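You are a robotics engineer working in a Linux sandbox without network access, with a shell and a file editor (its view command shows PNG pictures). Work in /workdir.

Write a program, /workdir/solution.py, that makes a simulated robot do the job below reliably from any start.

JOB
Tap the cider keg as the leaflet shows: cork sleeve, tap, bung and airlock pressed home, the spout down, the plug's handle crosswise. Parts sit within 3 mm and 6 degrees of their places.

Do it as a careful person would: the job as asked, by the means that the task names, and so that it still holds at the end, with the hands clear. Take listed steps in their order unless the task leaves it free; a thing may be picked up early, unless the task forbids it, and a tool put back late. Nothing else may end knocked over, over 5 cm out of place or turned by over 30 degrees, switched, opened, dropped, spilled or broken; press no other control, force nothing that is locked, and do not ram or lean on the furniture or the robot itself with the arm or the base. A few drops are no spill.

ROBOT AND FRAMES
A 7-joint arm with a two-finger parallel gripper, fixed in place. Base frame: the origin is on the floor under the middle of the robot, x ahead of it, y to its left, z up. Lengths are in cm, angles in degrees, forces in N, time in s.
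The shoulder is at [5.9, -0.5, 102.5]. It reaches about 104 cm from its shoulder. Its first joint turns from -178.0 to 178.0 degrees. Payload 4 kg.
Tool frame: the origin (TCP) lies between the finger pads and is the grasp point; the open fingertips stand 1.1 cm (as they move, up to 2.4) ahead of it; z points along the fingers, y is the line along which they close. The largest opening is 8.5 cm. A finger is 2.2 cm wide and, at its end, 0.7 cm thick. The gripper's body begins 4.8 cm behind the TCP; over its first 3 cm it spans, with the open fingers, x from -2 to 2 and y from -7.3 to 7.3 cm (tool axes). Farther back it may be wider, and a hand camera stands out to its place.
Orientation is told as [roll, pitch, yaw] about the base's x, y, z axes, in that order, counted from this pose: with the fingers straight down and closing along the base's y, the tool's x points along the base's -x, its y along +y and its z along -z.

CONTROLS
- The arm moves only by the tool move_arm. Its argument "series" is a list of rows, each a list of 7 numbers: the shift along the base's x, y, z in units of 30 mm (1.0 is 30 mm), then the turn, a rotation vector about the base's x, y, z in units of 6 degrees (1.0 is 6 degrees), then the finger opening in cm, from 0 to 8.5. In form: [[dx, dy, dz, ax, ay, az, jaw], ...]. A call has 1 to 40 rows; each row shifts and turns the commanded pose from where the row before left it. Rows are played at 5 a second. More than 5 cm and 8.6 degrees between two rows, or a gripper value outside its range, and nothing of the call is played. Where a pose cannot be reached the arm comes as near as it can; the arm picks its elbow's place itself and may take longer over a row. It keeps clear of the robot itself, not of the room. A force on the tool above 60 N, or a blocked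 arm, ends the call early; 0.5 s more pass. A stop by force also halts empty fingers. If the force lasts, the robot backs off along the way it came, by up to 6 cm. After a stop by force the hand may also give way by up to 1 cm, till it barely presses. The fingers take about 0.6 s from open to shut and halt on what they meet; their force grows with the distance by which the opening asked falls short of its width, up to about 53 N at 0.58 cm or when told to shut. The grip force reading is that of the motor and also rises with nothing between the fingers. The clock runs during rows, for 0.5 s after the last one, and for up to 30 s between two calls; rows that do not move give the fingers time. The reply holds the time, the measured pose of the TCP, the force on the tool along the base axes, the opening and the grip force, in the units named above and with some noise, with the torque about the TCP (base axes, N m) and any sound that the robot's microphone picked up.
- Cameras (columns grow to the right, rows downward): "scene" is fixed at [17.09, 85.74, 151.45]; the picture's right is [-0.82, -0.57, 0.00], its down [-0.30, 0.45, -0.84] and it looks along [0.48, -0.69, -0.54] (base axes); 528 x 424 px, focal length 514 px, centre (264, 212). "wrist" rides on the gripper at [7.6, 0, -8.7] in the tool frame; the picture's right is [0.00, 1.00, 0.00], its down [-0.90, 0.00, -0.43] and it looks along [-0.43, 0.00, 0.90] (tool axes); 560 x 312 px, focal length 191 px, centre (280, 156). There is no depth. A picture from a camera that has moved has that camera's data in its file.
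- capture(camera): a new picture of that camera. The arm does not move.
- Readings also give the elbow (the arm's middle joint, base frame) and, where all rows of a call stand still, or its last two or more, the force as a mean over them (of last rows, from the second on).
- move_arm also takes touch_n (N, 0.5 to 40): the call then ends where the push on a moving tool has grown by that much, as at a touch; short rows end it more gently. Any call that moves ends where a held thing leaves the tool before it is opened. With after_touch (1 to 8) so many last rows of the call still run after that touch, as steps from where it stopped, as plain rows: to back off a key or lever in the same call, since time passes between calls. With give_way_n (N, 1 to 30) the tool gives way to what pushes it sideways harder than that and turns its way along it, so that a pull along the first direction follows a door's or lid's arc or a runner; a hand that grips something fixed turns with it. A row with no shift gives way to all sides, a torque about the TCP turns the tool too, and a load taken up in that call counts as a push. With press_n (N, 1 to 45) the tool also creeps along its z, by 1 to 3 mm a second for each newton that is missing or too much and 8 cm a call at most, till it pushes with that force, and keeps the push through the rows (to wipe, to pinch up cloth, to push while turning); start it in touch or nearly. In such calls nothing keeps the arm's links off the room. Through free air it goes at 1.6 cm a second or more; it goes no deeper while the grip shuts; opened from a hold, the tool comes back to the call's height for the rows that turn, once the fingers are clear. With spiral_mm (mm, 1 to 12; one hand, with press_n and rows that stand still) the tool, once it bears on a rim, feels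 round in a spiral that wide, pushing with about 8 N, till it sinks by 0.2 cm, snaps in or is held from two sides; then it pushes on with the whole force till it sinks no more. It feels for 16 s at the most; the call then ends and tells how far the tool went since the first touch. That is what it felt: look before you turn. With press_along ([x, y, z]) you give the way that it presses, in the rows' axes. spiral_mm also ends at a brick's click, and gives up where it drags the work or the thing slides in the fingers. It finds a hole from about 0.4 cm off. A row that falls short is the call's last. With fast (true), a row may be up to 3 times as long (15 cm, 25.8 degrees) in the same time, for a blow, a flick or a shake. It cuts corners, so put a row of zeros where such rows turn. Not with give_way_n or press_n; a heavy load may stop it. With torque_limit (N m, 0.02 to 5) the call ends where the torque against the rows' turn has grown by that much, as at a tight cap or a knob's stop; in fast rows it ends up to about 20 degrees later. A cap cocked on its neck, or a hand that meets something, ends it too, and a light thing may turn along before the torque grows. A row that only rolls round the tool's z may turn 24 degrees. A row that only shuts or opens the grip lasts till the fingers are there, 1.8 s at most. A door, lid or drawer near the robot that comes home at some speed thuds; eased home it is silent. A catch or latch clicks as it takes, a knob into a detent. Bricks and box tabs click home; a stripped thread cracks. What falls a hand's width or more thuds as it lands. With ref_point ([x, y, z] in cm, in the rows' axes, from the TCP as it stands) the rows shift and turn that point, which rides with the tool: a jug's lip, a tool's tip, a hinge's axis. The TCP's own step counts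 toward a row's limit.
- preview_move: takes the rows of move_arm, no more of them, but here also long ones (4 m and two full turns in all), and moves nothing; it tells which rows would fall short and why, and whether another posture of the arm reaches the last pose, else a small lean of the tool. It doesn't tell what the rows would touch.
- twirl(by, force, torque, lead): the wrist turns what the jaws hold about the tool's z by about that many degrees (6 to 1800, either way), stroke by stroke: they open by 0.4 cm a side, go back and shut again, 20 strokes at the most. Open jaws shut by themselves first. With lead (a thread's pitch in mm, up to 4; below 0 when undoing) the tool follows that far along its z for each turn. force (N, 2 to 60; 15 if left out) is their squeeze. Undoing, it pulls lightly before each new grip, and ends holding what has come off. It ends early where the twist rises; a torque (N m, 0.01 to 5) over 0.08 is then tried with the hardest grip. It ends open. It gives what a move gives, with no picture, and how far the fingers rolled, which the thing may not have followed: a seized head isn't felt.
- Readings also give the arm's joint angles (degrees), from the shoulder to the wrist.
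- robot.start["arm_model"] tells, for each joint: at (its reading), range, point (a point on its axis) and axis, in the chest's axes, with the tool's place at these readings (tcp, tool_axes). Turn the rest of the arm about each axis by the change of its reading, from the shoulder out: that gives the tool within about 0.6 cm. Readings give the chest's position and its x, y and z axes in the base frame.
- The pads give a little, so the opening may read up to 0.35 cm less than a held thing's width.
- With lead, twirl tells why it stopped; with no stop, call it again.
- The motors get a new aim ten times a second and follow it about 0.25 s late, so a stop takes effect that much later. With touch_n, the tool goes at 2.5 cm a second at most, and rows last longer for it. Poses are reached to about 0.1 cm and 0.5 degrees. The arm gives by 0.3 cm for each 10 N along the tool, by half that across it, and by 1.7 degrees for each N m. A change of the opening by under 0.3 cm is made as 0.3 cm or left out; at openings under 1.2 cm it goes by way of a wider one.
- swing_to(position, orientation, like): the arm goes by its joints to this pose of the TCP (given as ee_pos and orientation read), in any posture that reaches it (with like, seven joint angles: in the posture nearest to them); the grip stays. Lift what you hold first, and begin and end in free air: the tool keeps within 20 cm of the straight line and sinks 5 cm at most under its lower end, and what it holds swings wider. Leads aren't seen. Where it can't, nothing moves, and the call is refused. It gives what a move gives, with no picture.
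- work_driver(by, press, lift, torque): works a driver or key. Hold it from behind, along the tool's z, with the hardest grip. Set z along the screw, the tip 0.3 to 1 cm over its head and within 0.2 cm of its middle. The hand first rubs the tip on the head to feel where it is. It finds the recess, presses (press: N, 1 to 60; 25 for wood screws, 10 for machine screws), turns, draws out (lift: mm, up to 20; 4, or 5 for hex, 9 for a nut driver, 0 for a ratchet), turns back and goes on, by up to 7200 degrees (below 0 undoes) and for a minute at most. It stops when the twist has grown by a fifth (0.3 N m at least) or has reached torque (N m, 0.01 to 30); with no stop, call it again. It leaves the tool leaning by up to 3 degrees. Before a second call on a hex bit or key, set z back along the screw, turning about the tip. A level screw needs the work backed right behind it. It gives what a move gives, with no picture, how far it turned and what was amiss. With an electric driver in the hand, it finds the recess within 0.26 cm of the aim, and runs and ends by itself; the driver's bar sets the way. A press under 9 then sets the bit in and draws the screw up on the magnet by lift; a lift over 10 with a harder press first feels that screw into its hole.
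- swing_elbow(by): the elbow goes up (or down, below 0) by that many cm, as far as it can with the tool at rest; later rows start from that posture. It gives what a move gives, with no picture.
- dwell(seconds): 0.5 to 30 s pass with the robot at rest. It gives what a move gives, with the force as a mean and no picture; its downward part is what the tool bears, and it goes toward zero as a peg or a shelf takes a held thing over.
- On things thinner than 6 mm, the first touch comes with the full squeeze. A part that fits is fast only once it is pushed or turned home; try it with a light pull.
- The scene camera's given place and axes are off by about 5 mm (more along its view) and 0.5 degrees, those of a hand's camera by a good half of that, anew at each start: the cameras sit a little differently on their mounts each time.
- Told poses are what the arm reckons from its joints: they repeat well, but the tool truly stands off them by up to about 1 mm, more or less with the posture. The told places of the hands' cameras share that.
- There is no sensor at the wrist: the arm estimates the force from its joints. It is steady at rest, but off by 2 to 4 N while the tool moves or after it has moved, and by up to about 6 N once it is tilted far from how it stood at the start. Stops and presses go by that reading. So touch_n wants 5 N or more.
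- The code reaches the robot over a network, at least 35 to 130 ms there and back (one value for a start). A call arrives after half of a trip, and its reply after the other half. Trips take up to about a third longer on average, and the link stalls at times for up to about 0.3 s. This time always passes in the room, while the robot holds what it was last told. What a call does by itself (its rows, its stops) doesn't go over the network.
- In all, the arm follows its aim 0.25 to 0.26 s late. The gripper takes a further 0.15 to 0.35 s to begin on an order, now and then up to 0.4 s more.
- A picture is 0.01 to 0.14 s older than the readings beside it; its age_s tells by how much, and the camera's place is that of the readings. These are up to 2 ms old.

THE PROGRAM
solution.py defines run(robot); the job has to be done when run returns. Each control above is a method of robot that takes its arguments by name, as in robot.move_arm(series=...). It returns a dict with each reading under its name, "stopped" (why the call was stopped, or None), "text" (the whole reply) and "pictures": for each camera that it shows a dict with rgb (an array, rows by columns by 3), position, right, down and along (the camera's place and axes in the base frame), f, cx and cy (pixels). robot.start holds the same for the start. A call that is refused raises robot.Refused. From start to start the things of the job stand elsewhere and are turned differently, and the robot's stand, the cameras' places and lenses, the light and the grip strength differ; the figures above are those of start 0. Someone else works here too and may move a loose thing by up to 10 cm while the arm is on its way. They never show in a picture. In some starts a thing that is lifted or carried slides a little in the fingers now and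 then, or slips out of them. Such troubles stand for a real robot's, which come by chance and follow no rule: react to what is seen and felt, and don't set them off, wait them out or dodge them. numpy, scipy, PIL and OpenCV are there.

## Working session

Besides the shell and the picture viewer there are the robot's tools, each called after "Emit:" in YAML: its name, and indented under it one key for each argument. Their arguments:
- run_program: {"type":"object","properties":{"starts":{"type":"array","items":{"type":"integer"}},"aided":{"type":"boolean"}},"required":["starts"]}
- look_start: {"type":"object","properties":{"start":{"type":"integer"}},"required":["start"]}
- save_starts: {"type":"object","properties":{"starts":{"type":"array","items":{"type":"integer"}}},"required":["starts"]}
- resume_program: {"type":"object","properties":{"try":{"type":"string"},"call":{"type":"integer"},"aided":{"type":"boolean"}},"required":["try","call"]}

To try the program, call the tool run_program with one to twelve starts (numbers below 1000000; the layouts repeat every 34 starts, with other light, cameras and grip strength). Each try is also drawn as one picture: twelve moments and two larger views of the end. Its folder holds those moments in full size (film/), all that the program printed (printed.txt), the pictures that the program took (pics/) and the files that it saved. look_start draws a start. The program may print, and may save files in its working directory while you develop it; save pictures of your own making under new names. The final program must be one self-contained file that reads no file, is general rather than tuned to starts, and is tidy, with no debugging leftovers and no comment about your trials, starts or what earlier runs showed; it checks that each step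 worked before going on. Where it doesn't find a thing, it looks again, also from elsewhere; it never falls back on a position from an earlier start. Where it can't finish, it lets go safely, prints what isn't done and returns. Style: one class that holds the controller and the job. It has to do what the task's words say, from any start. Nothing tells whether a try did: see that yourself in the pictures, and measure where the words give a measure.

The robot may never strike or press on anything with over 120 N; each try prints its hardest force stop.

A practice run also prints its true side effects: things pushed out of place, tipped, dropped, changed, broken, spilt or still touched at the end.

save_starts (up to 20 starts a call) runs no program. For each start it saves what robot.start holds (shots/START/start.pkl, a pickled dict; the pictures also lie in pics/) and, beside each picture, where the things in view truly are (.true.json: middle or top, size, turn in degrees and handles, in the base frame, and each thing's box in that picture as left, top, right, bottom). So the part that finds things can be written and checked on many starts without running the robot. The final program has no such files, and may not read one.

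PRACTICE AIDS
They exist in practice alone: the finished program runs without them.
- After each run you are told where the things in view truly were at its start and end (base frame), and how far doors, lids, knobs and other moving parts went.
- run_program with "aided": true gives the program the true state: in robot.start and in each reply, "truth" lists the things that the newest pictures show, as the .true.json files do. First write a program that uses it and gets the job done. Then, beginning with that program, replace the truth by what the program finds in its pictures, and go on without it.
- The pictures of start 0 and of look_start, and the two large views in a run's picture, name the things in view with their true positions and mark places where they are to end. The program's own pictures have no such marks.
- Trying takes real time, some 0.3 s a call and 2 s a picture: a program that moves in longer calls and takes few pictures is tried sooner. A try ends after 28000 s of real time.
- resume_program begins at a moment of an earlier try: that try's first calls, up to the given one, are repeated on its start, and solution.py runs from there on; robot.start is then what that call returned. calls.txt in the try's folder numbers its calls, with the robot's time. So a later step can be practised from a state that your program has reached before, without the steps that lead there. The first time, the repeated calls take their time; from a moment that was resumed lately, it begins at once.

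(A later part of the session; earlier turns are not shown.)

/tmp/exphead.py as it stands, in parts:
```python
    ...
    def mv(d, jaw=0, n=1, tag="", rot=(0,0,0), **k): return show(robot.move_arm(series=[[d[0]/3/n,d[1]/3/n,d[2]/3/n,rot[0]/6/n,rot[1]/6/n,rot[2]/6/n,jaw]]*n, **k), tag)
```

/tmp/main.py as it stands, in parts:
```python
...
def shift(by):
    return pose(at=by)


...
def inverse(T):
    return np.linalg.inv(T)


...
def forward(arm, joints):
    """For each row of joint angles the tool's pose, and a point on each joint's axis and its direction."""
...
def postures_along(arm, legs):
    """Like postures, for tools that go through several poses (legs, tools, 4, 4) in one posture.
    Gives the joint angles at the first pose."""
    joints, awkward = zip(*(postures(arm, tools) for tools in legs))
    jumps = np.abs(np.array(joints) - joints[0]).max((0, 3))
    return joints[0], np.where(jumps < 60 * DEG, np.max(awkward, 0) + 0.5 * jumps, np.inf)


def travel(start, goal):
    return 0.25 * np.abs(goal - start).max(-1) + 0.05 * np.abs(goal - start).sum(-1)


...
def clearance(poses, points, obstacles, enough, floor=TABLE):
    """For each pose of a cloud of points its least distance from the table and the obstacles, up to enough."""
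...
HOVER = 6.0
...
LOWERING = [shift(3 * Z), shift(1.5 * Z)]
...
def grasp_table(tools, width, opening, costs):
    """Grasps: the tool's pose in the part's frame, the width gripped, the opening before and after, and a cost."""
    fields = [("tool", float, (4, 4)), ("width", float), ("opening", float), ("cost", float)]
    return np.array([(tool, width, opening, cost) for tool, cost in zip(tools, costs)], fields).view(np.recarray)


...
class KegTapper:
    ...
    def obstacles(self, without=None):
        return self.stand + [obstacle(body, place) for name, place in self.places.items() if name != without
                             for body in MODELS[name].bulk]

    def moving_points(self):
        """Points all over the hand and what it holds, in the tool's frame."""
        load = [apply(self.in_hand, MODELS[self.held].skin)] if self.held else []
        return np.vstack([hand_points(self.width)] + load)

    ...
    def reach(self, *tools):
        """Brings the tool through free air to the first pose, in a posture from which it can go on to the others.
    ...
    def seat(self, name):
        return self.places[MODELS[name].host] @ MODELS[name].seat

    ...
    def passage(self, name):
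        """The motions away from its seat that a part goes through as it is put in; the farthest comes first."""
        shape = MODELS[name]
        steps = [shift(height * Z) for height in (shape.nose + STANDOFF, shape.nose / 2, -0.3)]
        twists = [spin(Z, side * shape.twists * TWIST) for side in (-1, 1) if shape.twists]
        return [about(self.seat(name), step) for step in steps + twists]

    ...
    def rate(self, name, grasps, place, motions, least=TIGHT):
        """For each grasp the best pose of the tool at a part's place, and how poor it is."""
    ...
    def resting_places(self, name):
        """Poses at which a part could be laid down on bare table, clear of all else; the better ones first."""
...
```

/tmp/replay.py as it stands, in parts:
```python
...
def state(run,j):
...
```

```bash
cd /workdir && sed -n 370,720p src/e_class.py
```

```text
    def in_hole(self, name):
        if name not in self.places or MODELS[name].host not in ("keg", *self.seated):
            return False
        offset = apply(inverse(self.seat(name)), self.places[name][:3, 3])
        return norm(offset[:2]) < 0.8 and -1.5 < offset[2] < MODELS[name].nose - 0.6

    def passage(self, name):
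        """The motions away from its seat that a part goes through as it is put in; the farthest comes first."""
        shape = MODELS[name]
        steps = [shift(height * Z) for height in (shape.nose + STANDOFF, shape.nose / 2, -0.3)]
        twists = [spin(Z, side * shape.twists * TWIST) for side in (-1, 1) if shape.twists]
        return [about(self.seat(name), step) for step in steps + twists]

    def rate_poses(self, name, tools, jaws, motions, least):
        """How poor each pose of the tool is for taking or leaving a part; inf where it is out of reach or has less
        than the least gap. The empty hand comes and goes along its z axis, and makes the motions with the part."""
        hovering, carried = tools @ shift(-HOVER * Z), [motion @ tools for motion in motions]
        gaps, obstacles = np.full(len(tools), ROOMY), self.obstacles(without=name)
        for legs, jaw in zip(([tools, *carried], [tools, tools @ shift(-2.5 * Z)], [hovering]), (*jaws, WIDE_OPEN)):
            for poses in legs:
                free = gaps > least
                found = clearance(poses[free], hand_points(jaw), obstacles, ROOMY, floor=TABLE - 0.3)
                gaps[free] = np.minimum(gaps[free], found)
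        free, costs = gaps > least, np.full(len(tools), np.inf)
        joints, awkward = postures_along(self.arm, np.array([tools, hovering, *carried[:1], *carried[3:]])[:, free])
        costs[free] = (awkward + 0.5 * travel(self.joints, joints)).min(1)
        return costs + 1.5 * (1 + tools[:, 2, 2]) + 4 * (1 - gaps / ROOMY)

    def rate(self, name, grasps, place, motions, least=TIGHT):
        """For each grasp the best pose of the tool at a part's place, and how poor it is."""
        tools = place @ own_turns(name)[:, None] @ grasps.tool
        costs = np.zeros(tools.shape[:2])
        for jaws in set(zip(grasps.width, grasps.opening)):
            alike = (grasps.width == jaws[0]) & (grasps.opening == jaws[1])
            poses = tools[:, alike].reshape(-1, 4, 4)
            costs[:, alike] = self.rate_poses(name, poses, jaws, motions, least).reshape(len(tools), -1)
        return tools[costs.argmin(0), np.arange(len(grasps))], costs.min(0)

    def plan(self, name):
        """Chooses how to take a part. Gives the grasp, the tool's pose for it and, if the part lies badly for
        going straight in, the places where it had better be laid down and taken anew."""
        grasps, way_in = holds(name), self.passage(name)
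        tools, taking = self.rate(name, grasps, self.places[name], way_in[:2] if self.in_hole(name) else [])
        taking += sum(norm(turn_between(tools, tool)) < 20 * DEG for tool in self.tried)
        putting = self.rate(name, grasps, self.seat(name), way_in)[1]
        useful = np.isfinite(np.minimum(taking, putting))
        grasps, tools, taking, putting = grasps[useful], tools[useful], taking[useful], putting[useful]
        if np.isinf(taking).all():
            raise RuntimeError(f"the hand cannot get at the {name}")
        costs = grasps.cost + taking + putting
        cost, best, rests = costs.min(), costs.argmin(), []
        places = list(self.resting_places(name)) if cost > EASY + 3 else []
        for place in places:
            laying = grasps.cost + self.rate(name, grasps, place, LOWERING)[1]
            first, second = (laying + taking).min(), min((laying + putting).min(), 50)
            if max(first, second) + 3 < cost:
                cost, best, rests = max(first, second) + 3, (laying + taking).argmin(), [place] + places
            if cost < EASY + 3:
                break
        if np.isinf(cost):
            raise RuntimeError(f"the {name} can neither be put in nor laid down")
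        return grasps[best], tools[best], rests

    def resting_places(self, name):
        """Poses at which a part could be laid down on bare table, clear of all else; the better ones first."""
        shape = MODELS[name]
        room = cv2.distanceTransform(self.bare_table(self.views + [self.picture("scene")]), cv2.DIST_L2, 5) * AREA_PITCH
        for other in self.places.keys() - {name}:
            for corner in apply(self.places[other], MODELS[other].skin[::20]):
                room = np.minimum(room, norm(AREA[..., :2] - corner[:2]))
        costs = (np.maximum(0, 14 - room) + 0.25 * np.abs(norm(AREA[..., :2] - self.arm.shoulder[:2]) - 52)
                 + 0.05 * norm(AREA - self.middle(name)) + 99 * (room < 5))
        for _ in range(3):
            spot = AREA.reshape(-1, 3)[costs.argmin()]
            costs[norm(AREA - spot) < 6] += 99
            for tilt, roll in np.radians(shape.rests):
                for yaw in np.radians((0, 70, -70, 180) if tilt or shape.rolls else (0,)):
                    turn = spin(Z, bearing(self.arm.shoulder - spot) + yaw) @ spin(Y, tilt) @ spin(Z, roll)
                    under = apply(turn, shape.middle) * (1, 1, 0) + apply(turn, shape.corners)[:, 2].min() * Z
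                    yield shift(spot - under) @ turn

    # ------------------------------------------------------------ handling

    def pick(self, name, grasp, planned):
        """Takes a part and lifts it; gives False if it turns out to be elsewhere than it was thought to be."""
        thought, lift = self.places[name], shift(-HOVER * Z)
        self.grip(WIDE_OPEN)
        self.swing(planned @ lift, planned)
        place, sureness = self.refine(name, thought, [self.picture("wrist")], freedom(0.25, 4), (7, 5, 3, 2, 1.5, 1.5))
        if self.in_hole(name):
            place = thought
        elif sureness < SURE or norm(apply(place, MODELS[name].middle) - self.middle(name)) > 0.6:
            return False
        self.places[name] = place
        tool = shift(apply(place @ inverse(thought), planned[:3, 3]) - planned[:3, 3]) @ planned
        self.grip(grasp.opening)
        self.go(tool @ shift(-2 * Z))
        self.go(tool, within=0.15)
        self.grip(0)
        if not -0.45 < self.width - grasp.width < 0.3:
            self.grip(grasp.opening)
            self.go(tool @ lift)
            return False
        self.held, self.in_hand, self.grasp = name, inverse(planned) @ thought, grasp
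        if self.in_hole(name):
            self.draw_out()
        else:
            self.go(tool @ lift)
        self.look_in_hand(self.picture("wrist"))
        return True

    def draw_out(self):
        """Pulls the held part straight out of its hole."""
        name = self.held
        out = self.seat(name)[:3, 2]
        self.rest, self.strain = self.force, np.zeros(3)
        self.push(out, 30, MODELS[name].nose - self.height(name))
        self.ease()
        self.snapped.discard(name)
        self.go(shift(STANDOFF * out) @ self.tool)

    def bring(self, place, motions):
        """Brings the held part near a place, short of it by the first motion. Gives the turn about its axis that
        it is to have there, or None if the hand could not leave it at that place."""
        grasps = grasp_table([inverse(self.in_hand)], self.grasp.width, self.grasp.opening, [0])
        (tool,), (cost,) = self.rate(self.held, grasps, place, motions, least=-0.15)
        if np.isinf(cost) or not self.reach(*(motion @ tool for motion in motions), tool @ shift(-HOVER * Z)):
            return None
        return inverse(place) @ tool @ self.in_hand

    def let_go(self):
        self.held = None
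        self.grip(self.grasp.opening)
        self.go(self.tool @ shift(-HOVER * Z))

    def lay_down(self, places):
        """Lays the held part down at the first of these places at which the hand can leave it."""
        for place in places:
            turn = self.bring(place, LOWERING)
            if turn is not None:
                self.look_in_hand(self.picture("wrist"))
                tool = place @ turn @ inverse(self.in_hand)
                self.go(shift(2 * Z) @ tool)
                self.touch(shift(-0.15 * Z) @ tool)
                self.ease()
                self.let_go()
                return
        raise RuntimeError(f"there is no place to lay the {self.held} down")

    def fetch(self, name):
        """Takes a part so that it can be put in; one that lies badly for that is first laid down elsewhere."""
        for _ in range(8):
            if name not in self.places:
                self.find(name)
            grasp, tool, rests = self.plan(name)
            self.tried.append(tool)
            if not self.pick(name, grasp, tool):
                self.forget(name)
            elif rests:
                self.lay_down(rests)
            else:
                return
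        raise RuntimeError(f"the {name} could not be taken")

    # ------------------------------------------------------------ fitting

    def enter(self, name):
        """Starts the held part into its hole; where it meets the rim, it is tried a little to each side."""
        shape, inward = MODELS[name], -self.seat(name)[:3, 2]
        turn = self.bring(self.seat(name), self.passage(name))
        if turn is None:
            raise RuntimeError(f"the {name} cannot be put in as it is held")

        def tool_at(offset):
            return self.seat(name) @ shift(offset) @ spin(Z, -shape.twists * TWIST) @ turn @ inverse(self.in_hand)

        for aside in [np.zeros(3), *(0.22 * heading(circle(6)[[0, 3, 1, 4, 2, 5]])), *(0.45 * heading(circle(9)))]:
            self.go(tool_at((shape.nose + STANDOFF) * Z))
            view = self.picture("wrist")
            self.look_in_hand(view)
            self.look_at_host(view)
            self.go(tool_at(aside + (shape.nose + 0.5) * Z), within=0.15)
            self.touch(tool_at(aside - 0.1 * Z))
            self.push(inward, SLIDING_PUSH, self.height(name) - shape.nose + 0.8)
            if self.height(name) < shape.nose - 0.15:
                self.push(inward, HELD_PUSH, self.height(name) - shape.nose + 0.8)
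            if self.in_hole(name):
                return
            self.ease()
        self.go(shift(-STANDOFF * inward) @ self.tool)
        raise RuntimeError(f"the {name} does not go into its hole")

    def twist_in(self, name):
        """A stopper that drops in loosely is drawn back, turned a little and tried again, till it bites."""
        seat = self.seat(name)
        for left in range(2 * MODELS[name].twists, -1, -1):
            self.push(-seat[:3, 2], SLIDING_PUSH, self.height(name) - 0.3)
            if self.height(name) > 0.35 or name in self.snapped or not left:
                return
            self.ease()
            axis = pose(seat[:3, :3], self.places[name][:3, 3])
            self.move(about(axis, shift(1.1 * Z)) @ self.tool, pace=0.5)
            self.move(about(axis, spin(Z, TWIST)) @ self.tool)
            self.touch(about(axis, shift(-1.1 * Z)) @ self.tool)

    def put_in(self, name):
        """Fetches a part, puts it into its hole and pushes it as hard as the grip allows."""
        if not self.held and not (name in self.snapped and self.in_hole(name)):
            self.fetch(name)
        if self.held:
            self.enter(name)
            if MODELS[name].twists:
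                self.twist_in(name)
            if name not in self.snapped:
                self.push(-self.seat(name)[:3, 2], HELD_PUSH, max(self.height(name), 0.15) + 0.25)
            self.ease()
            self.let_go()

    def press(self, name):
        """Presses a part home with the fingertips, which bear more than the grip does."""
        grasps, seat = pushes(name), self.seat(name)
        out = seat[:3, 2]
        tools, costs = self.rate(name, grasps, pose(seat[:3, :3], self.places[name][:3, 3]), [shift(2.5 * out)])
        if np.isinf(costs).all():
            raise RuntimeError(f"the fingertips cannot get at the {name}")
        tool = tools[(costs + grasps.cost).argmin()]
        self.grip(grasps.opening[0])
        self.swing(shift(2.5 * out) @ tool, tool)
        self.go(shift(0.7 * out) @ tool, within=0.15)
        self.touch(shift(-0.5 * out) @ tool)
        self.push(-out, FIRM_PUSH, max(self.height(name), 0) + 0.6)
        self.ease()
        self.go(shift(2.5 * out) @ self.tool)

    def sits_right(self, name):
        """Looks at a part in its hole from two sides, and measures it against its seat."""
        shape, seat = MODELS[name], self.seat(name)
        spot, front = apply(seat, shape.middle), bearing(-self.places["keg"][:3, 0])
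        self.grip(WIDE_OPEN)
        views = [self.look_at(spot, slope(front + side * DEG, 35 * DEG), 17) for side in (-60, 60)]
        slack = {name: freedom((0.1, 0.1, 0.6), (2, 2, 8 if shape.rolls else 0)), "wrist": freedom(0.05, 0.1),
                 shape.host: freedom(0, 0)}
        fits = [fit_edges(views, {**self.places, name: seat @ shift(out * Z)}, self.mounts, slack, (5, 3, 2, 1.5, 1.5))
                for out in (0, 0.5, 1)]
        places, _, support = max(fits, key=lambda fit: fit[2][name])
        self.places[name] = places[name]
        offset, angle = norm((places[name] - seat)[:3, 3]), norm(turn_between(seat, places[name]))
        if support[name] < 0.35 and name not in self.snapped:
            self.forget(name)
        return support[name] > 0.35 and offset < (0.3 if name in self.snapped else 0.2) and angle < 6 * DEG

    def drive_home(self, name):
        """Presses a part that is in its hole till it has snapped and is seen to sit right; gives whether it does."""
        for left in (2, 1, 0):
            if self.sits_right(name) and (name in self.snapped or not MODELS[name].snaps):
                return True
            if not left or name not in self.places:
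                return False
            self.press(name)

    # ------------------------------------------------------------ the job

    def back_off(self):
        """Takes the hand, with what it holds, a little away from whatever it has met."""
        self.ease()
        if self.held and self.in_hole(self.held) and self.held not in self.snapped:
            self.draw_out()
        elif self.held and self.in_hole(self.held):
            self.let_go()
        else:
            ways = [self.tool @ shift(-3 * Z), shift(3 * Z) @ self.tool, self.tool]
            gaps = clearance(np.array(ways), self.moving_points(), self.obstacles(without=self.held), 2.0)
            self.move(ways[gaps.argmax()], touch_n=12)

    def start_afresh(self):
        """Frees the hand and looks over the table again."""
        self.back_off()
        if self.held:
            self.lay_down(self.resting_places(self.held))
        self.survey()

    def attempt(self, step, *arguments):
        """Does a step. After a failure it starts afresh, unless only the part has got lost, and tries again."""
        trouble = None
        for tries in range(8):
            try:
                if trouble and (self.part in self.places or tries > 1):
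                    self.start_afresh()
                return step(*arguments)
            except RuntimeError as error:
                trouble = error
        raise trouble

    def fit(self, name):
        self.part, self.tried = name, []
        for _ in range(3):
            self.attempt(self.put_in, name)
            if self.attempt(self.drive_home, name):
                self.seated.append(name)
                return
            self.snapped.discard(name)
        raise RuntimeError(f"the {name} does not sit right")

    def confirm(self, name):
        """Makes sure that a part, and with it the one that it sits in, has stayed home."""
        self.part = name
        if name in self.shaken:
            self.attempt(self.press, name)
        if not self.attempt(self.drive_home, name):
            self.seated.remove(name)
            raise RuntimeError(f"the {name} has not stayed home")

    def withdraw(self):
        """Lets go of what is still held, on the table if it can, and takes the hand clear."""
        with suppress(RuntimeError):
            if self.held:
                self.attempt(self.start_afresh)
        with suppress(RuntimeError):
            if self.held:
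                self.move(shift((TABLE - self.tool[2, 3]) * Z) @ self.tool, touch_n=7)
                self.let_go()
            self.swing(read_pose(self.robot.start))

    def run(self):
        try:
            self.attempt(self.survey)
            for name in PARTS:
                self.fit(name)
            for name in ("airlock", "tap", "plug"):
                self.confirm(name)
        except RuntimeError as trouble:
            print(f"Not done: {', '.join(name for name in PARTS if name not in self.seated)}: {trouble}.")
        else:
            print("The keg is tapped.")
        self.withdraw()


def run(robot):
    KegTapper(robot).run()
```

```bash
cd /tmp && cat brief.py replay.py t_f.py t_d.py; ls /workdir/runs | tail -20
```

```text
import sys,re,glob
V='-v' in sys.argv
num=lambda pat,t:[float(x) for x in re.search(pat+r' \[(.*?)\]',t).group(1).split()]
for f in sorted(glob.glob('/workdir/runs/'+sys.argv[1]+'/log.txt')):
    print('\n=====',f.split('/')[-2],end=''); L=open(f).read().split('\n')
    P=lambda *a:print('\n  ',*a,end='')
    for i,l in enumerate(L):
        t=l.strip(); nx=L[i+1].strip() if i+1<len(L) else ''
        if t.startswith(('> fit',)): print('\n'+t[2:],end='')
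        elif t.startswith('plan'): print(' |',t.split(' ',2)[2].replace('rests 0 []','').split('cpu')[0],end='')
        elif t.startswith('RAISE') and t==L[i-1].strip() or t.startswith('> press bung'): pass
        elif t.startswith(('RAISE','refusal','> find','> lay_down','> press','< pick False','Traceback','> start_afresh','> draw_out')): P(t[:150])
        elif t.startswith('in hand') and (max(map(abs,num('turn',t)))>4 or max(map(abs,num('shift',t)))>.35): P(t.replace('None ',''))
        elif t.startswith('sits') and ('-s' in sys.argv or 'True' not in t and 'bung' not in t): P(t.split(' err')[0])
        elif t.startswith('#') and ((V and nx.startswith('> push')) or nx.startswith('> ease') and V or re.search(r'thud|click|crack|pop|left the|blocked'+('|snap' if V else ''),t)): P(' ',re.sub(r'\[[^\]]*\] w','w',t,count=1)[:130])
        elif V and t.startswith('< search_part') and float(re.search(r', (\S+)\) cpu',t).group(1))<.62: P(L[i-1].strip()[2:],t[13:45],t.split(',')[-1])
    print('\nend',[l.strip() for l in L if l.strip().startswith('> withdraw')])
from lib import *
def state(run,j):
    A=pickle.load(open(f'/workdir/runs/{run}/all.pkl','rb')); s=A['shots'][j]
    class R:
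        start=A['start']; Refused=KeyError
    k=KegTapper(R()); k.places=dict(s['places']); k.mounts=s['mounts']; k.tool=s['tool']; k.joints=s['joints']; k.width=s['width']; k.held=s['held']; k.in_hand=s['in_hand']; k.seated=list(s['seated'])
    V=[new_view(x['camera'],x['picture'],x['tool'],x['width']) for x in A['shots'][1:6]]; k.views=V; k.picture=lambda c: V[-1]
    k.swing_step=lambda j: True
    return k,A
from lib import *
import main
from multiprocessing import Pool
def make(gam,sig):
    def tones(rgb): return cv2.GaussianBlur((rgb.astype(np.float32)/128)**gam*128/gam*.5,(0,0),sig)
    def nearest_edges(view, pixels, normals, reach):
        steps = np.arange(-reach - 1.5, reach + 1.6, 0.5)
        line = pixels[:, None] + steps[:, None] * normals[:, None]
        aside = (normals[:, ::-1] * (1, -1))[:, None]
        t = sum(sample(view.tones, line + k * aside, cv2.INTER_CUBIC) for k in (-1, 0, 1)) / 3
        level=(np.maximum(t,0).mean((1,2),keepdims=True)*gam*2/128)**(1/gam)+.03
        change = norm((t[:, 2:] - t[:, :-2])*level**(.5-gam))
        before, here, after, steps = change[:, :-2], change[:, 1:-1], change[:, 2:], steps[2:-2]
        merit = np.where((here >= after) & (here > before), np.minimum(here, 40) * np.exp(-1.4 * (steps / reach) ** 2), 0)
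        best = np.arange(len(merit)), merit.argmax(1)
        before, here, after = before[best], here[best], after[best]
        offset = steps[best[1]] + np.clip(0.25 * (before - after) / np.minimum(before - 2 * here + after, -1e-6), -0.5, 0.5)
        return offset, np.clip((here - 4) / 16, 0, 1) * (merit[best] > 0)
    return tones,nearest_edges
VAR=[(.5,.6),(1,.6),(1.5,.6),(2.2,.6),(1,.3)]
def job(f):
    A=pickle.load(open(f,'rb')); S=A['shots']; out=[]; seen={}
    for j,s in enumerate(S[:-1]):
        if s['camera']!='wrist': continue
        if s['held']: n=s['held']; kind='hand'; g=S[j+1]['in_hand']; start=s['tool']@g
        elif S[j+1]['held'] and S[j+1]['held'] in s['places']: n=S[j+1]['held']; kind='pre'; start=s['places'][n]
        else: continue
        seen[n,kind]=seen.get((n,kind),0)+1
        t=[x for x in s['truth'] if NAMES[x['name']]==n]
        if not t or seen[n,kind]>2: continue
        v=new_view('wrist',s['picture'],s['tool'],s['width']); eye=v.told@s['mounts']['wrist']; row=[]
        for var in VAR:
            tones,main.nearest_edges=make(*var); v.tones=tones(s['picture']['rgb'])
            slack=freedom((0.3,0.15,0.3),(1,6,1),g[:3,:3].T) if kind=='hand' else freedom(.25,4)
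            pl,_,sup=fit_edges([v],{**s['places'],n:start},s['mounts'],{n:slack},(5,3,2,1.5,1.5))
            m=apply(pl[n],MODELS[n].middle); e=m-t[0]['centre']; sight=unit(m-eye[:3,3]); row.append((e@sight,norm(e-(e@sight)*sight),sup[n]))
        out.append((f.split('/')[-2],n,kind,np.array(row)))
    return out
if __name__=='__main__':
    with Pool(2) as p: R=sum(p.map(job,sorted(glob.glob('/workdir/runs/02[67]_*/all.pkl'))),[])
    print(VAR)
    for kind in ('pre','hand'):
        for n in PARTS:
            a=np.array([r[3] for r in R if r[1]==n and r[2]==kind]); print(kind,'%-7s'%n,len(a),'mean',a[...,0].mean(0),'sd',a[...,0].std(0),'perp',a[...,1].mean(0),'sup',a[...,2].mean(0))
from lib import *
for f in sorted(glob.glob('/workdir/runs/02[67]_*/all.pkl')):
    A=pickle.load(open(f,'rb')); S=A['shots']; print(f.split('/')[-2],'mount',mt(S[-1]['mounts']['wrist']),'f %.0f'%S[1]['picture']['f'])
    cnt=0
    for j,s in enumerate(S[:-1]):
        if not s['held'] or s['camera']!='wrist': cnt=0; continue
        cnt+=1
        n=s['held']; t=[x for x in s['truth'] if NAMES[x['name']]==n]
        if not t or cnt>2: continue
        true=apply(inverse(s['tool']),t[0]['centre']); prior=apply(s['in_hand'],MODELS[n].middle)
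        if cnt==1: first=true; print('   %-7s prior err'%n,prior-true,end=' ')
        else: print(' | moved',true-first,end=' ')
        if S[j+1]['in_hand'] is not None: print('post',apply(S[j+1]['in_hand'],MODELS[n].middle)-true,end='')
        if cnt==2 or S[j+1]['held']!=n: print()
022_start0
023_start0
024_start0
025_start0
026_start0
026_start1
026_start41
026_start42
027_start36
027_start39
027_start45
027_start50
027_start51
027_start52
027_start53
027_start56
027_start57
027_start58
027_start62
027_start63
```

```bash
cd /tmp && cat forces.py show.py exphead.py t_plan.py; OMP_NUM_THREADS=1 python brief.py '027_*' -s | cut -c1-220 | tail -60
```

```text
import sys,re,glob
for f in sorted(glob.glob('/workdir/runs/'+sys.argv[1]+'/log.txt')):
    print('\n==',f.split('/')[-2],end=''); on=False
    for l in open(f):
        t=l.strip()
        if t.startswith('> enter'): on=not sys.argv[2:] or t.split()[2] in sys.argv[2:]; on and print('\n',t.split()[2],end=': ')
        elif t.startswith(('> let_go','RAISE')): on=False
        elif on and t.startswith('> twist_in'): print('TW',end=' ')
        elif on and 'picture' in t: print('|',end=' ')
        elif on and ' rel ' in t:
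            r=[float(x) for x in re.search(r'rel \[(.*?)\]',t).group(1).split()]; F=[float(x) for x in re.search(r' F \[(.*?)\]',t).group(1).split()]
            if 'stopped' in t: print('T(%.2f,%.2f)%.2f'%tuple(r),end=' ')
            elif -F[2]>8.5: print('%.2f:%.0f%s'%(r[2],-F[2],'*' if 'snap' in t else ''),end=' ')
from lib import *
# usage: show.py run name idx... : crops around the named thing, raw on top, with fit below
A=pickle.load(open(f'/workdir/runs/{sys.argv[1]}/all.pkl','rb')); name=sys.argv[2]; top=[];bot=[]
for j in map(int,sys.argv[3:]):
    s=A['shots'][j]; nx=A['shots'][j+1] if j+1<len(A['shots']) else dict(places=A['places'],held=None)
    v=new_view(s['camera'],s['picture'],s['tool'],s['width']); pl={**A["shots"][j-3]["places"],**s["places"]} if j>8 else dict(s["places"])
    if s['held'] and nx['held']==s['held']: pl[s['held']]=s['tool']@nx['in_hand']
    eye=v.told@s['mounts'][v.camera]; c=apply(inverse(eye)@pl[name],MODELS[name].middle); p=project(v,c)
    r=max(18,int((MODELS[name].radius+1.5)*v.f/c[2])); k=300/(2*r)
    M=np.array([[k,0,150-k*p[0]],[0,k,150-k*p[1]]]); im=cv2.warpAffine(s['picture']['rgb'],M,(300,300),flags=cv2.INTER_CUBIC); top.append(im.copy())
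    for n in pl:
        f=edge_errors(v,eye,n,pl,1.5)
        if f:
            for q,o,w in zip(f.pixels,f.offset,f.weight): cv2.circle(im,tuple(np.round(M@np.r_[q,1]).astype(int)),1,(0,255,255) if abs(o)<.9 and w>.3 else (255,0,255),-1)
    cv2.putText(im,str(j),(4,14),0,.5,(255,255,0)); bot.append(im)
sheet(top+bot,'/tmp/o.png',len(top))
import numpy as np
np.set_printoptions(precision=2, suppress=True, linewidth=200)
def run(robot):
    def pic(name="bung", cam="wrist"):
        r=robot.capture(camera=cam)
        print("pic",[(t["centre"],t["yaw"],t["tilt"]) for t in r.get("truth") or [] if name in t["name"]])
    def show(r, tag=""):
        print(tag, np.array(r["ee_pos"]), np.array(r["orientation"]), "w", r["grip_width"], "F", np.array(r.get("mean force") or r["wrist_force"]), "Tz", r["wrist_torque"][2], (r["stopped"] or "")[:40], r.get("heard") or "")
        return r
    def mv(d, jaw=0, n=1, tag="", rot=(0,0,0), **k): return show(robot.move_arm(series=[[d[0]/3/n,d[1]/3/n,d[2]/3/n,rot[0]/6/n,rot[1]/6/n,rot[2]/6/n,jaw]]*n, **k), tag)
from lib import *
from multiprocessing import Pool
CAL=pickle.load(open('/tmp/cal.pkl','rb')); P=pickle.load(open('/tmp/parts.pkl','rb'))
def setup(n):
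    r=rec(n); k=KegTapper(Record(start=r['start'])); V=views_of(r); k.places=dict(P[n]); k.mounts=CAL[n][1]; k.views=V[2:6]+V[:1]; k.picture=lambda c: V[0]
    return k
def total(k,name,g,tool,goal,motions):
    G=grasp_table([g.tool],g.width,g.opening,[g.cost])
    return g.cost+k.rate(name,G,k.places[name],[])[1][0]+k.rate(name,G,goal,motions)[1][0]
def one(n):
    if P[n] is None: return f"{n} no data"
    k=setup(n); out=[]; t0=time.time()
    for name in PARTS:
        if name not in k.places: out.append(name+" MISSING"); k.places[name]=k.seat(name); k.seated.append(name); continue
        o=name[:3]
        for _ in range(4):
            try: g,tool,rests=k.plan(name)
            except RuntimeError as e: o+=' NONE!!! '+str(e)[:22]; break
            c=total(k,name,g,tool,*((rests[0],LOWERING) if rests else (k.seat(name),k.passage(name))))
            o+=f" {c:.1f} w{g.width:.1f}{'s' if g.opening-g.width<.8 else ''} l{np.degrees(np.arccos(np.clip(-tool[2,2],-1,1))):.0f}"
            if not rests: break
            k.places[name]=rests[0]; o+=' =>%.0f'%np.degrees(np.arccos(np.clip(rests[0][2,2],-1,1)))
        out.append(o)
        k.places[name]=k.seat(name); k.seated.append(name)
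    return f"{n%34:2d} {time.time()-t0:.0f}s "+' | '.join(out)
if __name__=='__main__':
    with Pool(2) as p:
        for o in p.imap(one,[int(a)+34 for a in sys.argv[1:]] or range(34,68)): print(o,flush=True)
fit plug @115 t239 | w4.0 o5.3 c0.0 z [ 0.24  0.04 -0.97]  
   sits plug True off [-0.02  0.03 -0.03] ang [2.02 0.69 0.61] sup 0.84
fit bung @161 t309 | w4.0 o5.4 c0.9 z [-0.29 -0.51 -0.81] rests 16 [-0.44  0.9   0.  ] 
   > lay_down @176 t341
   in hand bung shift [-0.02 -0.15  0.18] turn [ 0.02 -4.87 -0.03] err [0.14 0.03 0.03] | w4.0 o5.4 c3.1 z [ 0.22 -0.45 -0.86]  
     #202 w0.00 f [ 0.6  0.1 -0.6] the held thing left the tool; the commanded pose i thud
   RAISE the bung has slipped out of the fingers
   > find bung @202 t393
     #203 w8.51 f [ 0.94  0.59 -0.11]  thud
   RAISE the bung is not to be seen
   > start_afresh @255 t486
   > find bung @279 t525
   RAISE the bung is not to be seen
   > start_afresh @340 t634
   > find bung @363 t670
   RAISE the bung is not to be seen
   > start_afresh @435 t806
   > find bung @459 t845
   RAISE the bung is not to be seen
   > start_afresh @531 t991
   > find bung @555 t1028
   RAISE the bung is not to be seen
   > start_afresh @634 t1175
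   > find bung @657 t1212
   RAISE the bung is not to be seen
   > start_afresh @717 t1320
   > find bung @740 t1357
   RAISE the bung is not to be seen
end ['> withdraw @809 t1473']

===== 027_start63
fit sleeve @25 t46 | w3.2 o4.6 c2.2 z [ 0.2   0.15 -0.97]  
     #35 w0.00 f [-0.3 -1.3 -0.8] stopped in row 6: the held thing left the tool; th
   RAISE the sleeve has slipped out of the fingers
   > find sleeve @35 t92 | w3.2 o4.6 c2.2 z [ 0.12  0.21 -0.97]  
   in hand sleeve shift [-0.16  0.06  0.43] turn [-0.07  0.3   0.34] err [-0.13 -0.01 -0.16]
   sits sleeve True off [-0.04  0.08 -0.24] ang [-1.27 -0.56  0.  ] sup 0.81
fit tap @135 t228 | w2.6 o4.0 c0.4 z [ 0.17  0.2  -0.96]  
   sits tap True off [ 0.02 -0.01  0.13] ang [ 1.62  0.54 -1.38] sup 0.58
fit plug @169 t298 | w4.0 o5.3 c0.0 z [ 0.11  0.22 -0.97]  
   in hand plug shift [-0.14  0.03  0.32] turn [0.01 4.65 0.11] err [-0.1  -0.04 -0.42]
   sits plug True off [-0.03 -0.03 -0.04] ang [ 2.83  0.25 -0.37] sup 0.79
fit bung @212 t366 | w4.0 o5.4 c2.7 z [ 0.23 -0.01 -0.97]  
     #225 w2.60 f [ 0.2  1.5 -2.5] stopped in row 6: the held thing left the tool; th
   RAISE the bung has slipped out of the fingers
   > find bung @225 t394 | w4.0 o5.4 c2.2 z [-0.04 -0.35 -0.94]  
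   < pick False cpu 0.1
   > find bung @236 t415 | w4.0 o5.4 c2.2 z [-0.04 -0.3  -0.95]  
   < pick False cpu 0.1
   > find bung @248 t440 | w4.0 o5.4 c3.1 z [-0.28 -0.38 -0.88]  
   sits bung False off [ 0.07 -0.01  1.14] ang [-0.56  1.24  0.  ] sup 0.80
     #332 w0.00 f [-1.6  1.5  3.8] stopped in row 2: the arm was blocked; the command
   sits bung False off [ 0.03 -0.25  0.7 ] ang [ 6.59  0.29 -0.  ] sup 0.76
   sits bung True off [ 0.12 -0.11 -0.05] ang [ 1.77 -0.28 -0.  ] sup 0.79
fit airlock @374 t648 | w3.3 o4.0 c6.0 z [ 0.1  -0.25 -0.96]  
   sits airlock True off [-0.04 -0.16  0.12] ang [-1.17  1.24  0.  ] sup 0.91
   sits airlock True off [-0.04 -0.14  0.  ] ang [-1.12  1.43 -0.  ] sup 0.91
   sits tap True off [ 0.14 -0.16  0.07] ang [ 1.21  0.8  -1.65] sup 0.56
   sits plug True off [ 0.04 -0.02  0.03] ang [ 2.41  1.29 -0.35] sup 0.72
end ['> withdraw @462 t820']
```

```bash
cd /workdir/runs && grep -n -B6 -A1 "left the tool" 02[67]_*/log.txt | cut -c1-200 | sed 's/log.txt-//; s/log.txt://' | grep -v "^--" | awk '{$1=$1};1' | head -120
```

```text
026_start1/119- #125 [40.66 24.77 81.49] w3.99 f [-0.9 -0.1 0.4]
026_start1/120- #126 picture wrist no 18
026_start1/121- in hand plug shift [0.27 0.04 0.21] turn [ 0.03 -0.9 -0.35] None err [-0.1 0.16 0.34]
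026_start1/122- < pick True cpu 0.2
026_start1/123- > lay_down @126 t247
026_start1/124- > bring @126 t247
026_start1/125: #130 [ 44.64 -6.87 103.96] w1.77 f [0.4 0.2 0.7] the held thing left the tool; the commanded pose i thud
026_start1/126- RAISE the plug has slipped out of the fingers
026_start1/151- #152 [35.28 -5.6 80.84] w3.99 f [-0.5 0.4 1.7]
026_start1/152- #153 picture wrist no 25
026_start1/153- in hand plug shift [ 0.16 0.01 -0.06] turn [ 0.49 0.15 -0.06] None err [-0.1 -0.19 0.23]
026_start1/154- < pick True cpu 0.1
026_start1/155- > lay_down @153 t295
026_start1/156- > bring @153 t295
026_start1/157: #158 [ 45.82 -22.86 81.98] w0.00 f [-1.5 -1. 1.1] the held thing left the tool; the commanded pose i
026_start1/158- RAISE the plug has slipped out of the fingers
026_start1/383- #325 picture scene no 52
026_start1/384- > bring @325 t507
026_start1/385- > bring @325 t507
026_start1/386- > bring @325 t507
026_start1/387- > bring @325 t507
026_start1/388- > bring @325 t507
026_start1/389: #331 [ 48.14 -27.47 103.87] w0.00 f [-1.2 0. -0.1] the held thing left the tool; the commanded pose i thud
026_start1/390- RAISE the plug has slipped out of the fingers
026_start42/34- #25 picture wrist no 6
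026_start42/35- #26 [32.32 37.11 84.94] w4.58 f [0.43 0.63 1.43]
026_start42/36- #27 [33.46 37.5 80.32] w4.58 f [-1.2 0. -0.4]
026_start42/37- #28 [34.05 37.69 78.33] w4.58 f [0.3 0.5 1.3]
026_start42/38- #29 [34.1 37.71 78.33] w3.04 f [-0.18 0.83 1.11]
026_start42/39- #30 [34.1 37.71 78.33] w3.04 f [-0.18 0.83 1.04]
026_start42/40: #31 [32.89 37.22 82.73] w0.00 f [ 1.7 1.7 -0.8] stopped in row 6: the held thing left the tool; th
026_start42/41- RAISE the sleeve has slipped out of the fingers
027_start50/409- #436 [ 54.07 -19.35 84.74] w4.00 f [-1.2 -0.8 -2. ]
027_start50/410- #437 picture wrist no 90
027_start50/411- in hand plug shift [ 0.2 -0.01 -0.12] turn [ 0.55 0.08 -0.7 ] None err [-0.08 -0.2 0.21]
027_start50/412- < pick True cpu 1.3
027_start50/413- > enter plug @437 t902
027_start50/414- > bring @437 t902
027_start50/415: #439 [49.89 -7.54 98.51] w0.00 f [0.7 0.2 0.3] the held thing left the tool; the commanded pose i thud
027_start50/416- RAISE the plug has slipped out of the fingers
027_start53/40- #39 [41.63 46.92 84.36] w3.19 f [0.6 0.1 0.1]
027_start53/41- #40 picture wrist no 7
027_start53/42- in hand sleeve shift [-0.05 -0.02 0.17] turn [-0.14 1.76 -0.41] None err [0.14 0.1 0.1 ]
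027_start53/43- < pick True cpu 0.1
027_start53/44- > enter sleeve @40 t107
027_start53/45- > bring @40 t107
027_start53/46: #44 [23.47 25.96 91.19] w0.97 f [-0.1 0.4 1.8] the held thing left the tool; the commanded pose i thud, thud
027_start53/47- RAISE the sleeve has slipped out of the fingers
027_start62/192- #199 [ 26.18 -41.6 82.72] w3.71 f [ 1.3 0.1 -0.3]
027_start62/193- #200 picture wrist no 26
027_start62/194- in hand bung shift [ 0.03 -0.08 0.13] turn [0.03 1.93 0. ] None err [ 0.05 -0.01 0.02]
027_start62/195- < pick True cpu 0.1
027_start62/196- > enter bung @200 t386
027_start62/197- > bring @200 t386
027_start62/198: #202 [ 29.95 -38.1 103.91] w0.00 f [ 0.6 0.1 -0.6] the held thing left the tool; the commanded pose i thud
027_start62/199- RAISE the bung has slipped out of the fingers
027_start63/34- #29 picture wrist no 6
027_start63/35- #30 [45.72 22. 84.02] w4.59 f [-1.28 0.45 -0.89]
027_start63/36- #31 [46.44 22.35 80.32] w4.59 f [-2.3 0. 0. ]
027_start63/37- #32 [46.92 22.64 78.43] w4.59 f [-0.7 0.5 0.2]
027_start63/38- #33 [46.89 22.65 78.47] w3.08 f [-1.06 0.5 0.32]
027_start63/39- #34 [46.89 22.65 78.47] w3.08 f [-1.15 0.55 0.41]
027_start63/40: #35 [45.7 21.82 83.99] w0.00 f [-0.3 -1.3 -0.8] stopped in row 6: the held thing left the tool; th
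027_start63/41- RAISE the sleeve has slipped out of the fingers
027_start63/247- #219 picture wrist no 30
027_start63/248- #220 [40.43 27.06 84.22] w5.43 f [ 1.5 1.16 -0.97]
027_start63/249- #221 [41.28 26.89 80.38] w5.43 f [0.4 0.3 0.2]
027_start63/250- #222 [41.79 26.91 78.4 ] w5.43 f [0.6 1.3 0.4]
027_start63/251- #223 [41.79 26.89 78.39] w3.72 f [0.64 1.44 0.52]
027_start63/252- #224 [41.79 26.89 78.39] w3.72 f [0.69 1.51 0.51]
027_start63/253: #225 [40.41 27.04 84.19] w2.60 f [ 0.2 1.5 -2.5] stopped in row 6: the held thing left the tool; th
027_start63/254- RAISE the bung has slipped out of the fingers
```

```bash
cd /workdir/runs && cat 027_start53/printed.txt | cut -c1-400; sed -n 15,36p 027_start53/calls.txt | cut -c1-260; ls 027_start53
```

```text
Not done: sleeve, tap, plug, bung, airlock: the sleeve is not to be seen.
15 39.4 s swing_to
16 42.2 s swing_to
17 45.3 s swing_to
18 46.8 s swing_to
19 46.9 s capture
20 48.9 s swing_to
21 50.6 s swing_to
22 50.7 s capture
23 52.9 s swing_to
24 55.0 s swing_to
25 57.1 s swing_to
26 59.1 s swing_to
27 61.0 s swing_to
28 61.1 s capture
29 61.2 s capture
30 92.7 s swing_to
31 94.3 s swing_to
32 95.9 s swing_to
33 96.0 s capture
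34 97.4 s move_arm
35 99.5 s move_arm
36 100.9 s move_arm
all.pkl
calls.txt
film
film.png
log.txt
pics
printed.txt
solution.py
```

```bash
cd /workdir/runs && OMP_NUM_THREADS=1 python /tmp/brief.py '027_start57' | cut -c1-220; grep -n "fit tap" -A45 027_start57/log.txt | cut -c1-170
```

```text
===== 027_start57
fit sleeve @21 t32 | w3.2 o4.6 c2.2 z [ 0.19  0.16 -0.97]  
fit tap @61 t117 | w2.6 o4.0 c2.3 z [-0.    0.01 -1.  ]  
   RAISE the tap cannot be put in as it is held
   > start_afresh @78 t160
   > lay_down @79 t164
   RAISE there is no place to lay the tap down
   > start_afresh @80 t164
   > lay_down @81 t166
   RAISE there is no place to lay the tap down
   > start_afresh @82 t166
   > lay_down @83 t168
   RAISE there is no place to lay the tap down
   > start_afresh @84 t168
   > lay_down @85 t170
   RAISE there is no place to lay the tap down
   > start_afresh @86 t170
   > lay_down @87 t172
   RAISE there is no place to lay the tap down
   > start_afresh @88 t172
   > lay_down @89 t174
   RAISE there is no place to lay the tap down
   > start_afresh @90 t174
   > lay_down @91 t177
   RAISE there is no place to lay the tap down
   > start_afresh @92 t177
   > lay_down @93 t179
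   RAISE there is no place to lay the tap down
   > start_afresh @94 t179
   > lay_down @95 t181
   RAISE there is no place to lay the tap down
   > start_afresh @96 t181
   > lay_down @97 t183
   RAISE there is no place to lay the tap down
   > start_afresh @98 t183
   > lay_down @99 t185
   RAISE there is no place to lay the tap down
   > start_afresh @100 t185
   > lay_down @101 t187
   RAISE there is no place to lay the tap down
   > start_afresh @102 t187
   > lay_down @103 t190
   RAISE there is no place to lay the tap down
   > start_afresh @104 t190
   > lay_down @105 t192
   RAISE there is no place to lay the tap down
   > start_afresh @106 t192
   > lay_down @108 t194
   RAISE there is no place to lay the tap down
end ['> withdraw @92 t177']
71:> fit tap @61 t117
72-  > put_in tap @61 t117
73-    > fetch tap @61 t117
74-      plan tap w2.6 o4.0 c2.3 z [-0.    0.01 -1.  ] rests 0 [] cpu 11
75-      > pick tap @61 t117
76-        #71 picture wrist no 11
77-        #72 [33.27 24.56 86.5 ] w4.08 f [-0.41 -0.14 -0.47]   
78-        #73 [33.32 24.54 82.48] w4.08 f [-0.5 -0.7 -0.8]   
79-        #74 [33.32 24.49 80.5 ] w4.08 f [-0.6 -0.7 -0.4]   
80-        #75 [33.32 24.5  80.5 ] w2.60 f [-0.39 -1.03 -0.09]   
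81-        #76 [33.32 24.5  80.5 ] w2.60 f [-0.46 -1.14 -0.03]   
82-        #77 [33.33 24.42 86.59] w2.60 f [-0.6 -0.8 -1. ]   
83-        #78 picture wrist no 12
84-        in hand tap shift [-0.09 -0.08  0.24] turn [ 0.03  2.65 -0.2 ] None err [-0.17 -0.06  0.04]
85-      < pick True cpu 2.2
86-    > enter tap @78 t160
87-      > bring @78 t160
88-      RAISE the tap cannot be put in as it is held
89-    RAISE the tap cannot be put in as it is held
90-  > start_afresh @78 t160
91-    > back_off @78 t160
92-      > ease @78 t160
93-      #79 [33.32 24.4  89.55] w2.60 f [ 0.7  0.  -1. ]   
94-    > lay_down @79 t164
95-      #80 picture scene no 13
96-      > bring @80 t164
97-      > bring @80 t164
98-      > bring @80 t164
99-      > bring @80 t164
100-      > bring @80 t164
101-      > bring @80 t164
102-      > bring @80 t164
103-      > bring @80 t164
104-      > bring @80 t164
105-      > bring @80 t164
106-      > bring @80 t164
107-      > bring @80 t164
108-      > bring @80 t164
109-      > bring @80 t164
110-      > bring @80 t164
111-      > bring @80 t164
112-      > bring @80 t164
113-      > bring @80 t164
114-      > bring @80 t164
115-      > bring @80 t164
116-      > bring @80 t164
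```

View /workdir/runs/027_start57/film.png

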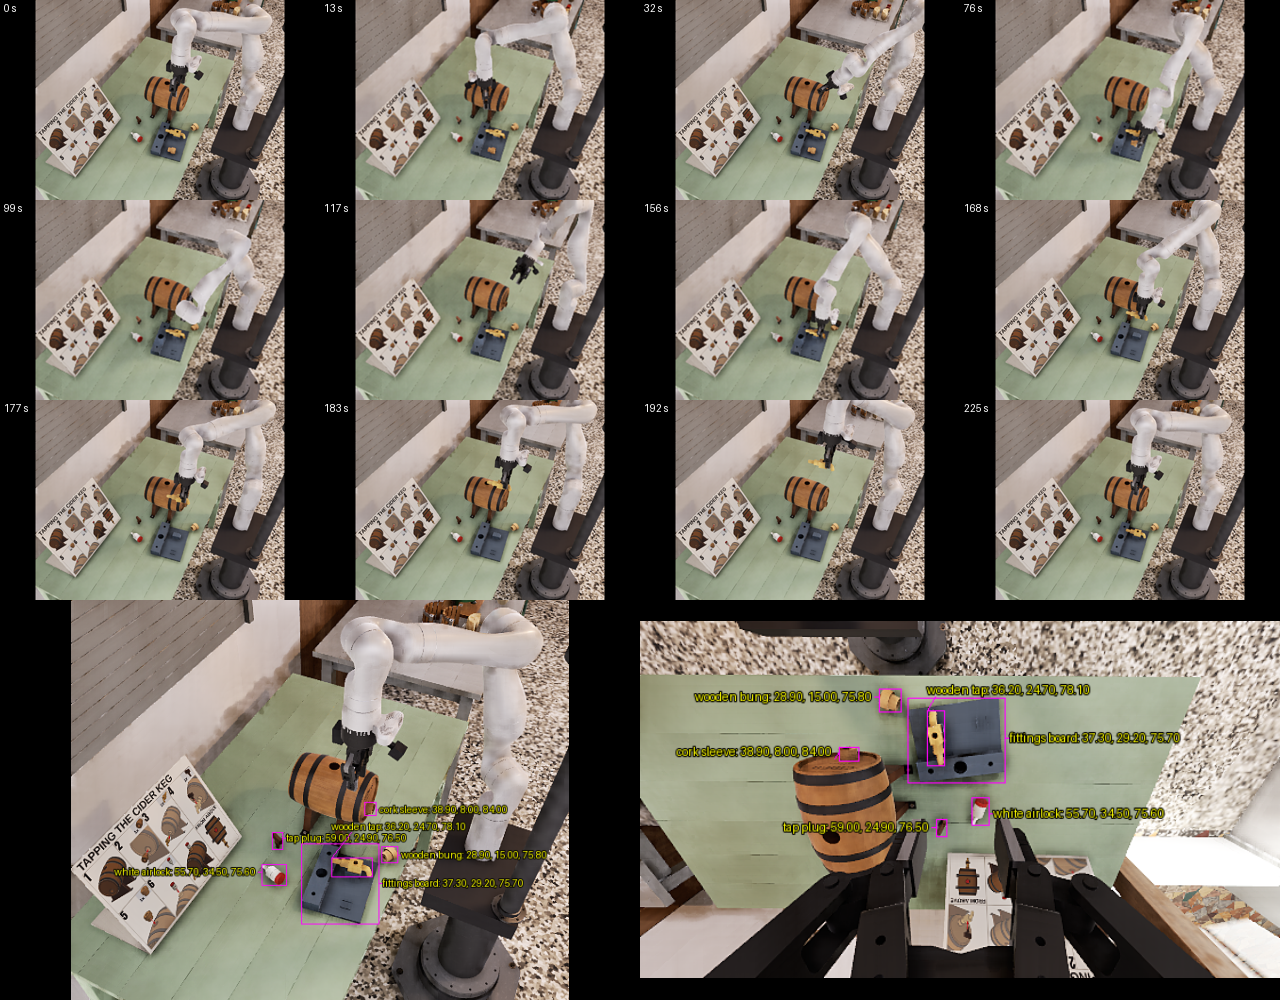

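```bash
cd /tmp && cat lib.py | head -40; cat > t_g.py <<'E'
from replay import *
k,A=state('027_start57',12); k.in_hand=A['shots'][13]['in_hand']; k.places['tap']=k.tool@k.in_hand
print(np.degrees(k.joints), np.degrees(k.arm.limits).T)
k.grasp=Record(width=2.62,opening=4.02)
g=grasp_table([inverse(k.in_hand)],2.62,4.02,[0]); mo=k.passage('tap')
(tool,),(c,)=k.rate('tap',g,k.seat('tap'),mo,least=-.15); print(c,tool)
tools=[*(m@tool for m in mo),tool@shift(-HOVER*Z)]
(j,),(cs,)=postures_along(k.arm,np.array(tools)[:,None])
for i in np.argsort(cs+travel(k.joints,j))[:6]: print(np.degrees(j[i]),cs[i],travel(k.joints,j[i]))
ob=k.obstacles(without='tap')
t,p,a=forward(k.arm,k.joints[None]); print('start gap',clearance(t,k.moving_points(),ob,2.0),[ (i,clearance(t,k.moving_points(),[o],2.0)[0].round(2)) for i,o in enumerate(ob) if clearance(t,k.moving_points(),[o],2.0)[0]<2])
for name in k.places: print(name,k.places[name][:3,3])
print(k.reach(*tools))
for pl in list(k.resting_places('tap'))[:8]:
    (tool,),(c,)=k.rate('tap',g,pl,LOWERING,least=-.15); print(pl[:3,3],c, np.isfinite(c) and k.reach(*(m@tool for m in LOWERING)))
E
OMP_NUM_THREADS=1 python t_g.py
```

```text
import glob,pickle,json,time,sys
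src=''.join(open(f).read() for f in sorted(glob.glob('/workdir/src/[a-y]_*.py')))
open('/tmp/main.py','w').write(src)
sys.path.insert(0,'/tmp')
from main import *
np.set_printoptions(precision=2,suppress=True,linewidth=200)
def start(n): return pickle.load(open(f'/workdir/shots/{n}/start.pkl','rb'))
def toolpose(o): return pose(Rotation.from_euler('xyz',o['orientation'],degrees=True).as_matrix()@FINGERS_DOWN,o['ee_pos'])
def flat(T): return np.r_[T[:3,3],np.degrees(np.arctan2(T[1,0],T[0,0]))]
def drawfit(view,rgb,places,mounts,k=2,names=None):
    im=cv2.resize(rgb,None,fx=k,fy=k,interpolation=cv2.INTER_CUBIC)
    for name in names or places:
        f=edge_errors(view,view.told@mounts[view.camera],name,places,1.5)
        if f:
            for p,o,w in zip(f.pixels,f.offset,f.weight): cv2.circle(im,tuple(np.round((p+.5)*k-.5).astype(int)),1,(0,255,255) if abs(o)<.9 and w>.3 else (255,0,255),-1)
    return im
def sheet(ims,out,cols):
    ims=list(ims)
    while len(ims)%cols: ims.append(ims[0]*0)
    cv2.imwrite(out,np.vstack([np.hstack(ims[j:j+cols]) for j in range(0,len(ims),cols)])[...,::-1])
def rec(n):
    f=sorted(glob.glob(f'/workdir/runs/*_start{n}/rec.pkl'))[-1]
    r=pickle.load(open(f,'rb')); return r
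def area_of(k):
    area=grid(np.arange(10,110,1.5),np.arange(-100,100,1.5),[0]); d=norm(area[:,:2]-[6,0]); return area[(d>28)&(d<110)]
NAMES={'tap plug':'plug','cork sleeve':'sleeve','wooden tap':'tap','wooden bung':'bung','white airlock':'airlock','fittings board':'board','leaflet':'leaflet'}
def views_of(r): return [new_view(s['camera'],s['picture'],s['tool'],s['width']) for s in r['shots']]
def truth_of(r):
    out={}
    for s in r['shots']:
        for t in s['truth'] or []: out[NAMES[t['name']]]=t
    return out
def mt(T): return np.r_[T[:3,3],np.degrees(Rotation.from_matrix(T[:3,:3]).as_rotvec())]
[ 16.2  26.8 -34.  116.   21.5  43.2 124.7] [[-175. -126. -175.    2. -175. -117. -175.]
 [ 175.  126.  175.  145.  175.  117.  175.]]
inf [[-1.    0.01  0.06 30.8 ]
 [ 0.01  1.    0.    7.98]
 [-0.06  0.   -1.   85.9 ]
 [ 0.    0.    0.    1.  ]]
[  81.45   57.34  109.56  143.72  -58.52   72.99 -116.38] inf 1.5911880481766532
[  85.27   46.62  101.86  143.72  -56.55   60.37 -125.09] inf 1.6113035948958894
[  87.53   35.58   93.5   143.72  -51.72   48.23 -135.84] inf 1.6378556204825507
[  86.81   24.45   82.82  143.72  -42.11   37.25 -150.87] inf 1.693368412879686
[  76.92   13.76   63.36  143.72  -24.24   28.93 -173.84] inf 1.7890227751209942
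[ 22.93   7.2    0.   143.72   2.9   26.06 154.07] inf 0.28199620578451856
start gap [2.] []
keg [49.16  7.97 74.12]
board [37.04 29.2  74.  ]
leaflet [70.83 47.41 74.  ]
tap [39.19 25.18 84.35]
sleeve [38.83  7.87 84.02]
bung [28.68 15.23 75.97]
airlock [57.19 34.13 75.59]
plug [58.87 25.04 76.46]
False
[ 49.68 -33.72  75.31] inf False
[ 50.33 -30.21  75.31] inf False
[ 46.16 -34.31  75.31] inf False
[ 45.32 -29.28  75.31] inf False
[ 50.23 -33.    75.31] inf False
[ 49.84 -29.45  75.31] inf False
[ 47.02 -34.58  75.31] inf False
[ 44.77 -30.    75.31] inf False
```

```bash
cd /workdir && cat src/[a-d]_*.py /tmp/exphead.py > solution.py && cat >> solution.py <<'E'
    arm=None
    def J(r): print("   joints", r["joint angles"], r["text"][:0])
    r=mv((0,0,6),2.0*0,6); J(r)
    r=mv((0,-16,0),0,16); J(r)
    r=mv((0,0,-5),0,5); J(r)
    for i in range(7):
        r=mv((-0.7,0,0),0,1); J(r)
    print(robot.preview_move(series=[[-1,0,0,0,0,0,0]])["text"][:400])
E
echo ok
```

```text
ok
```

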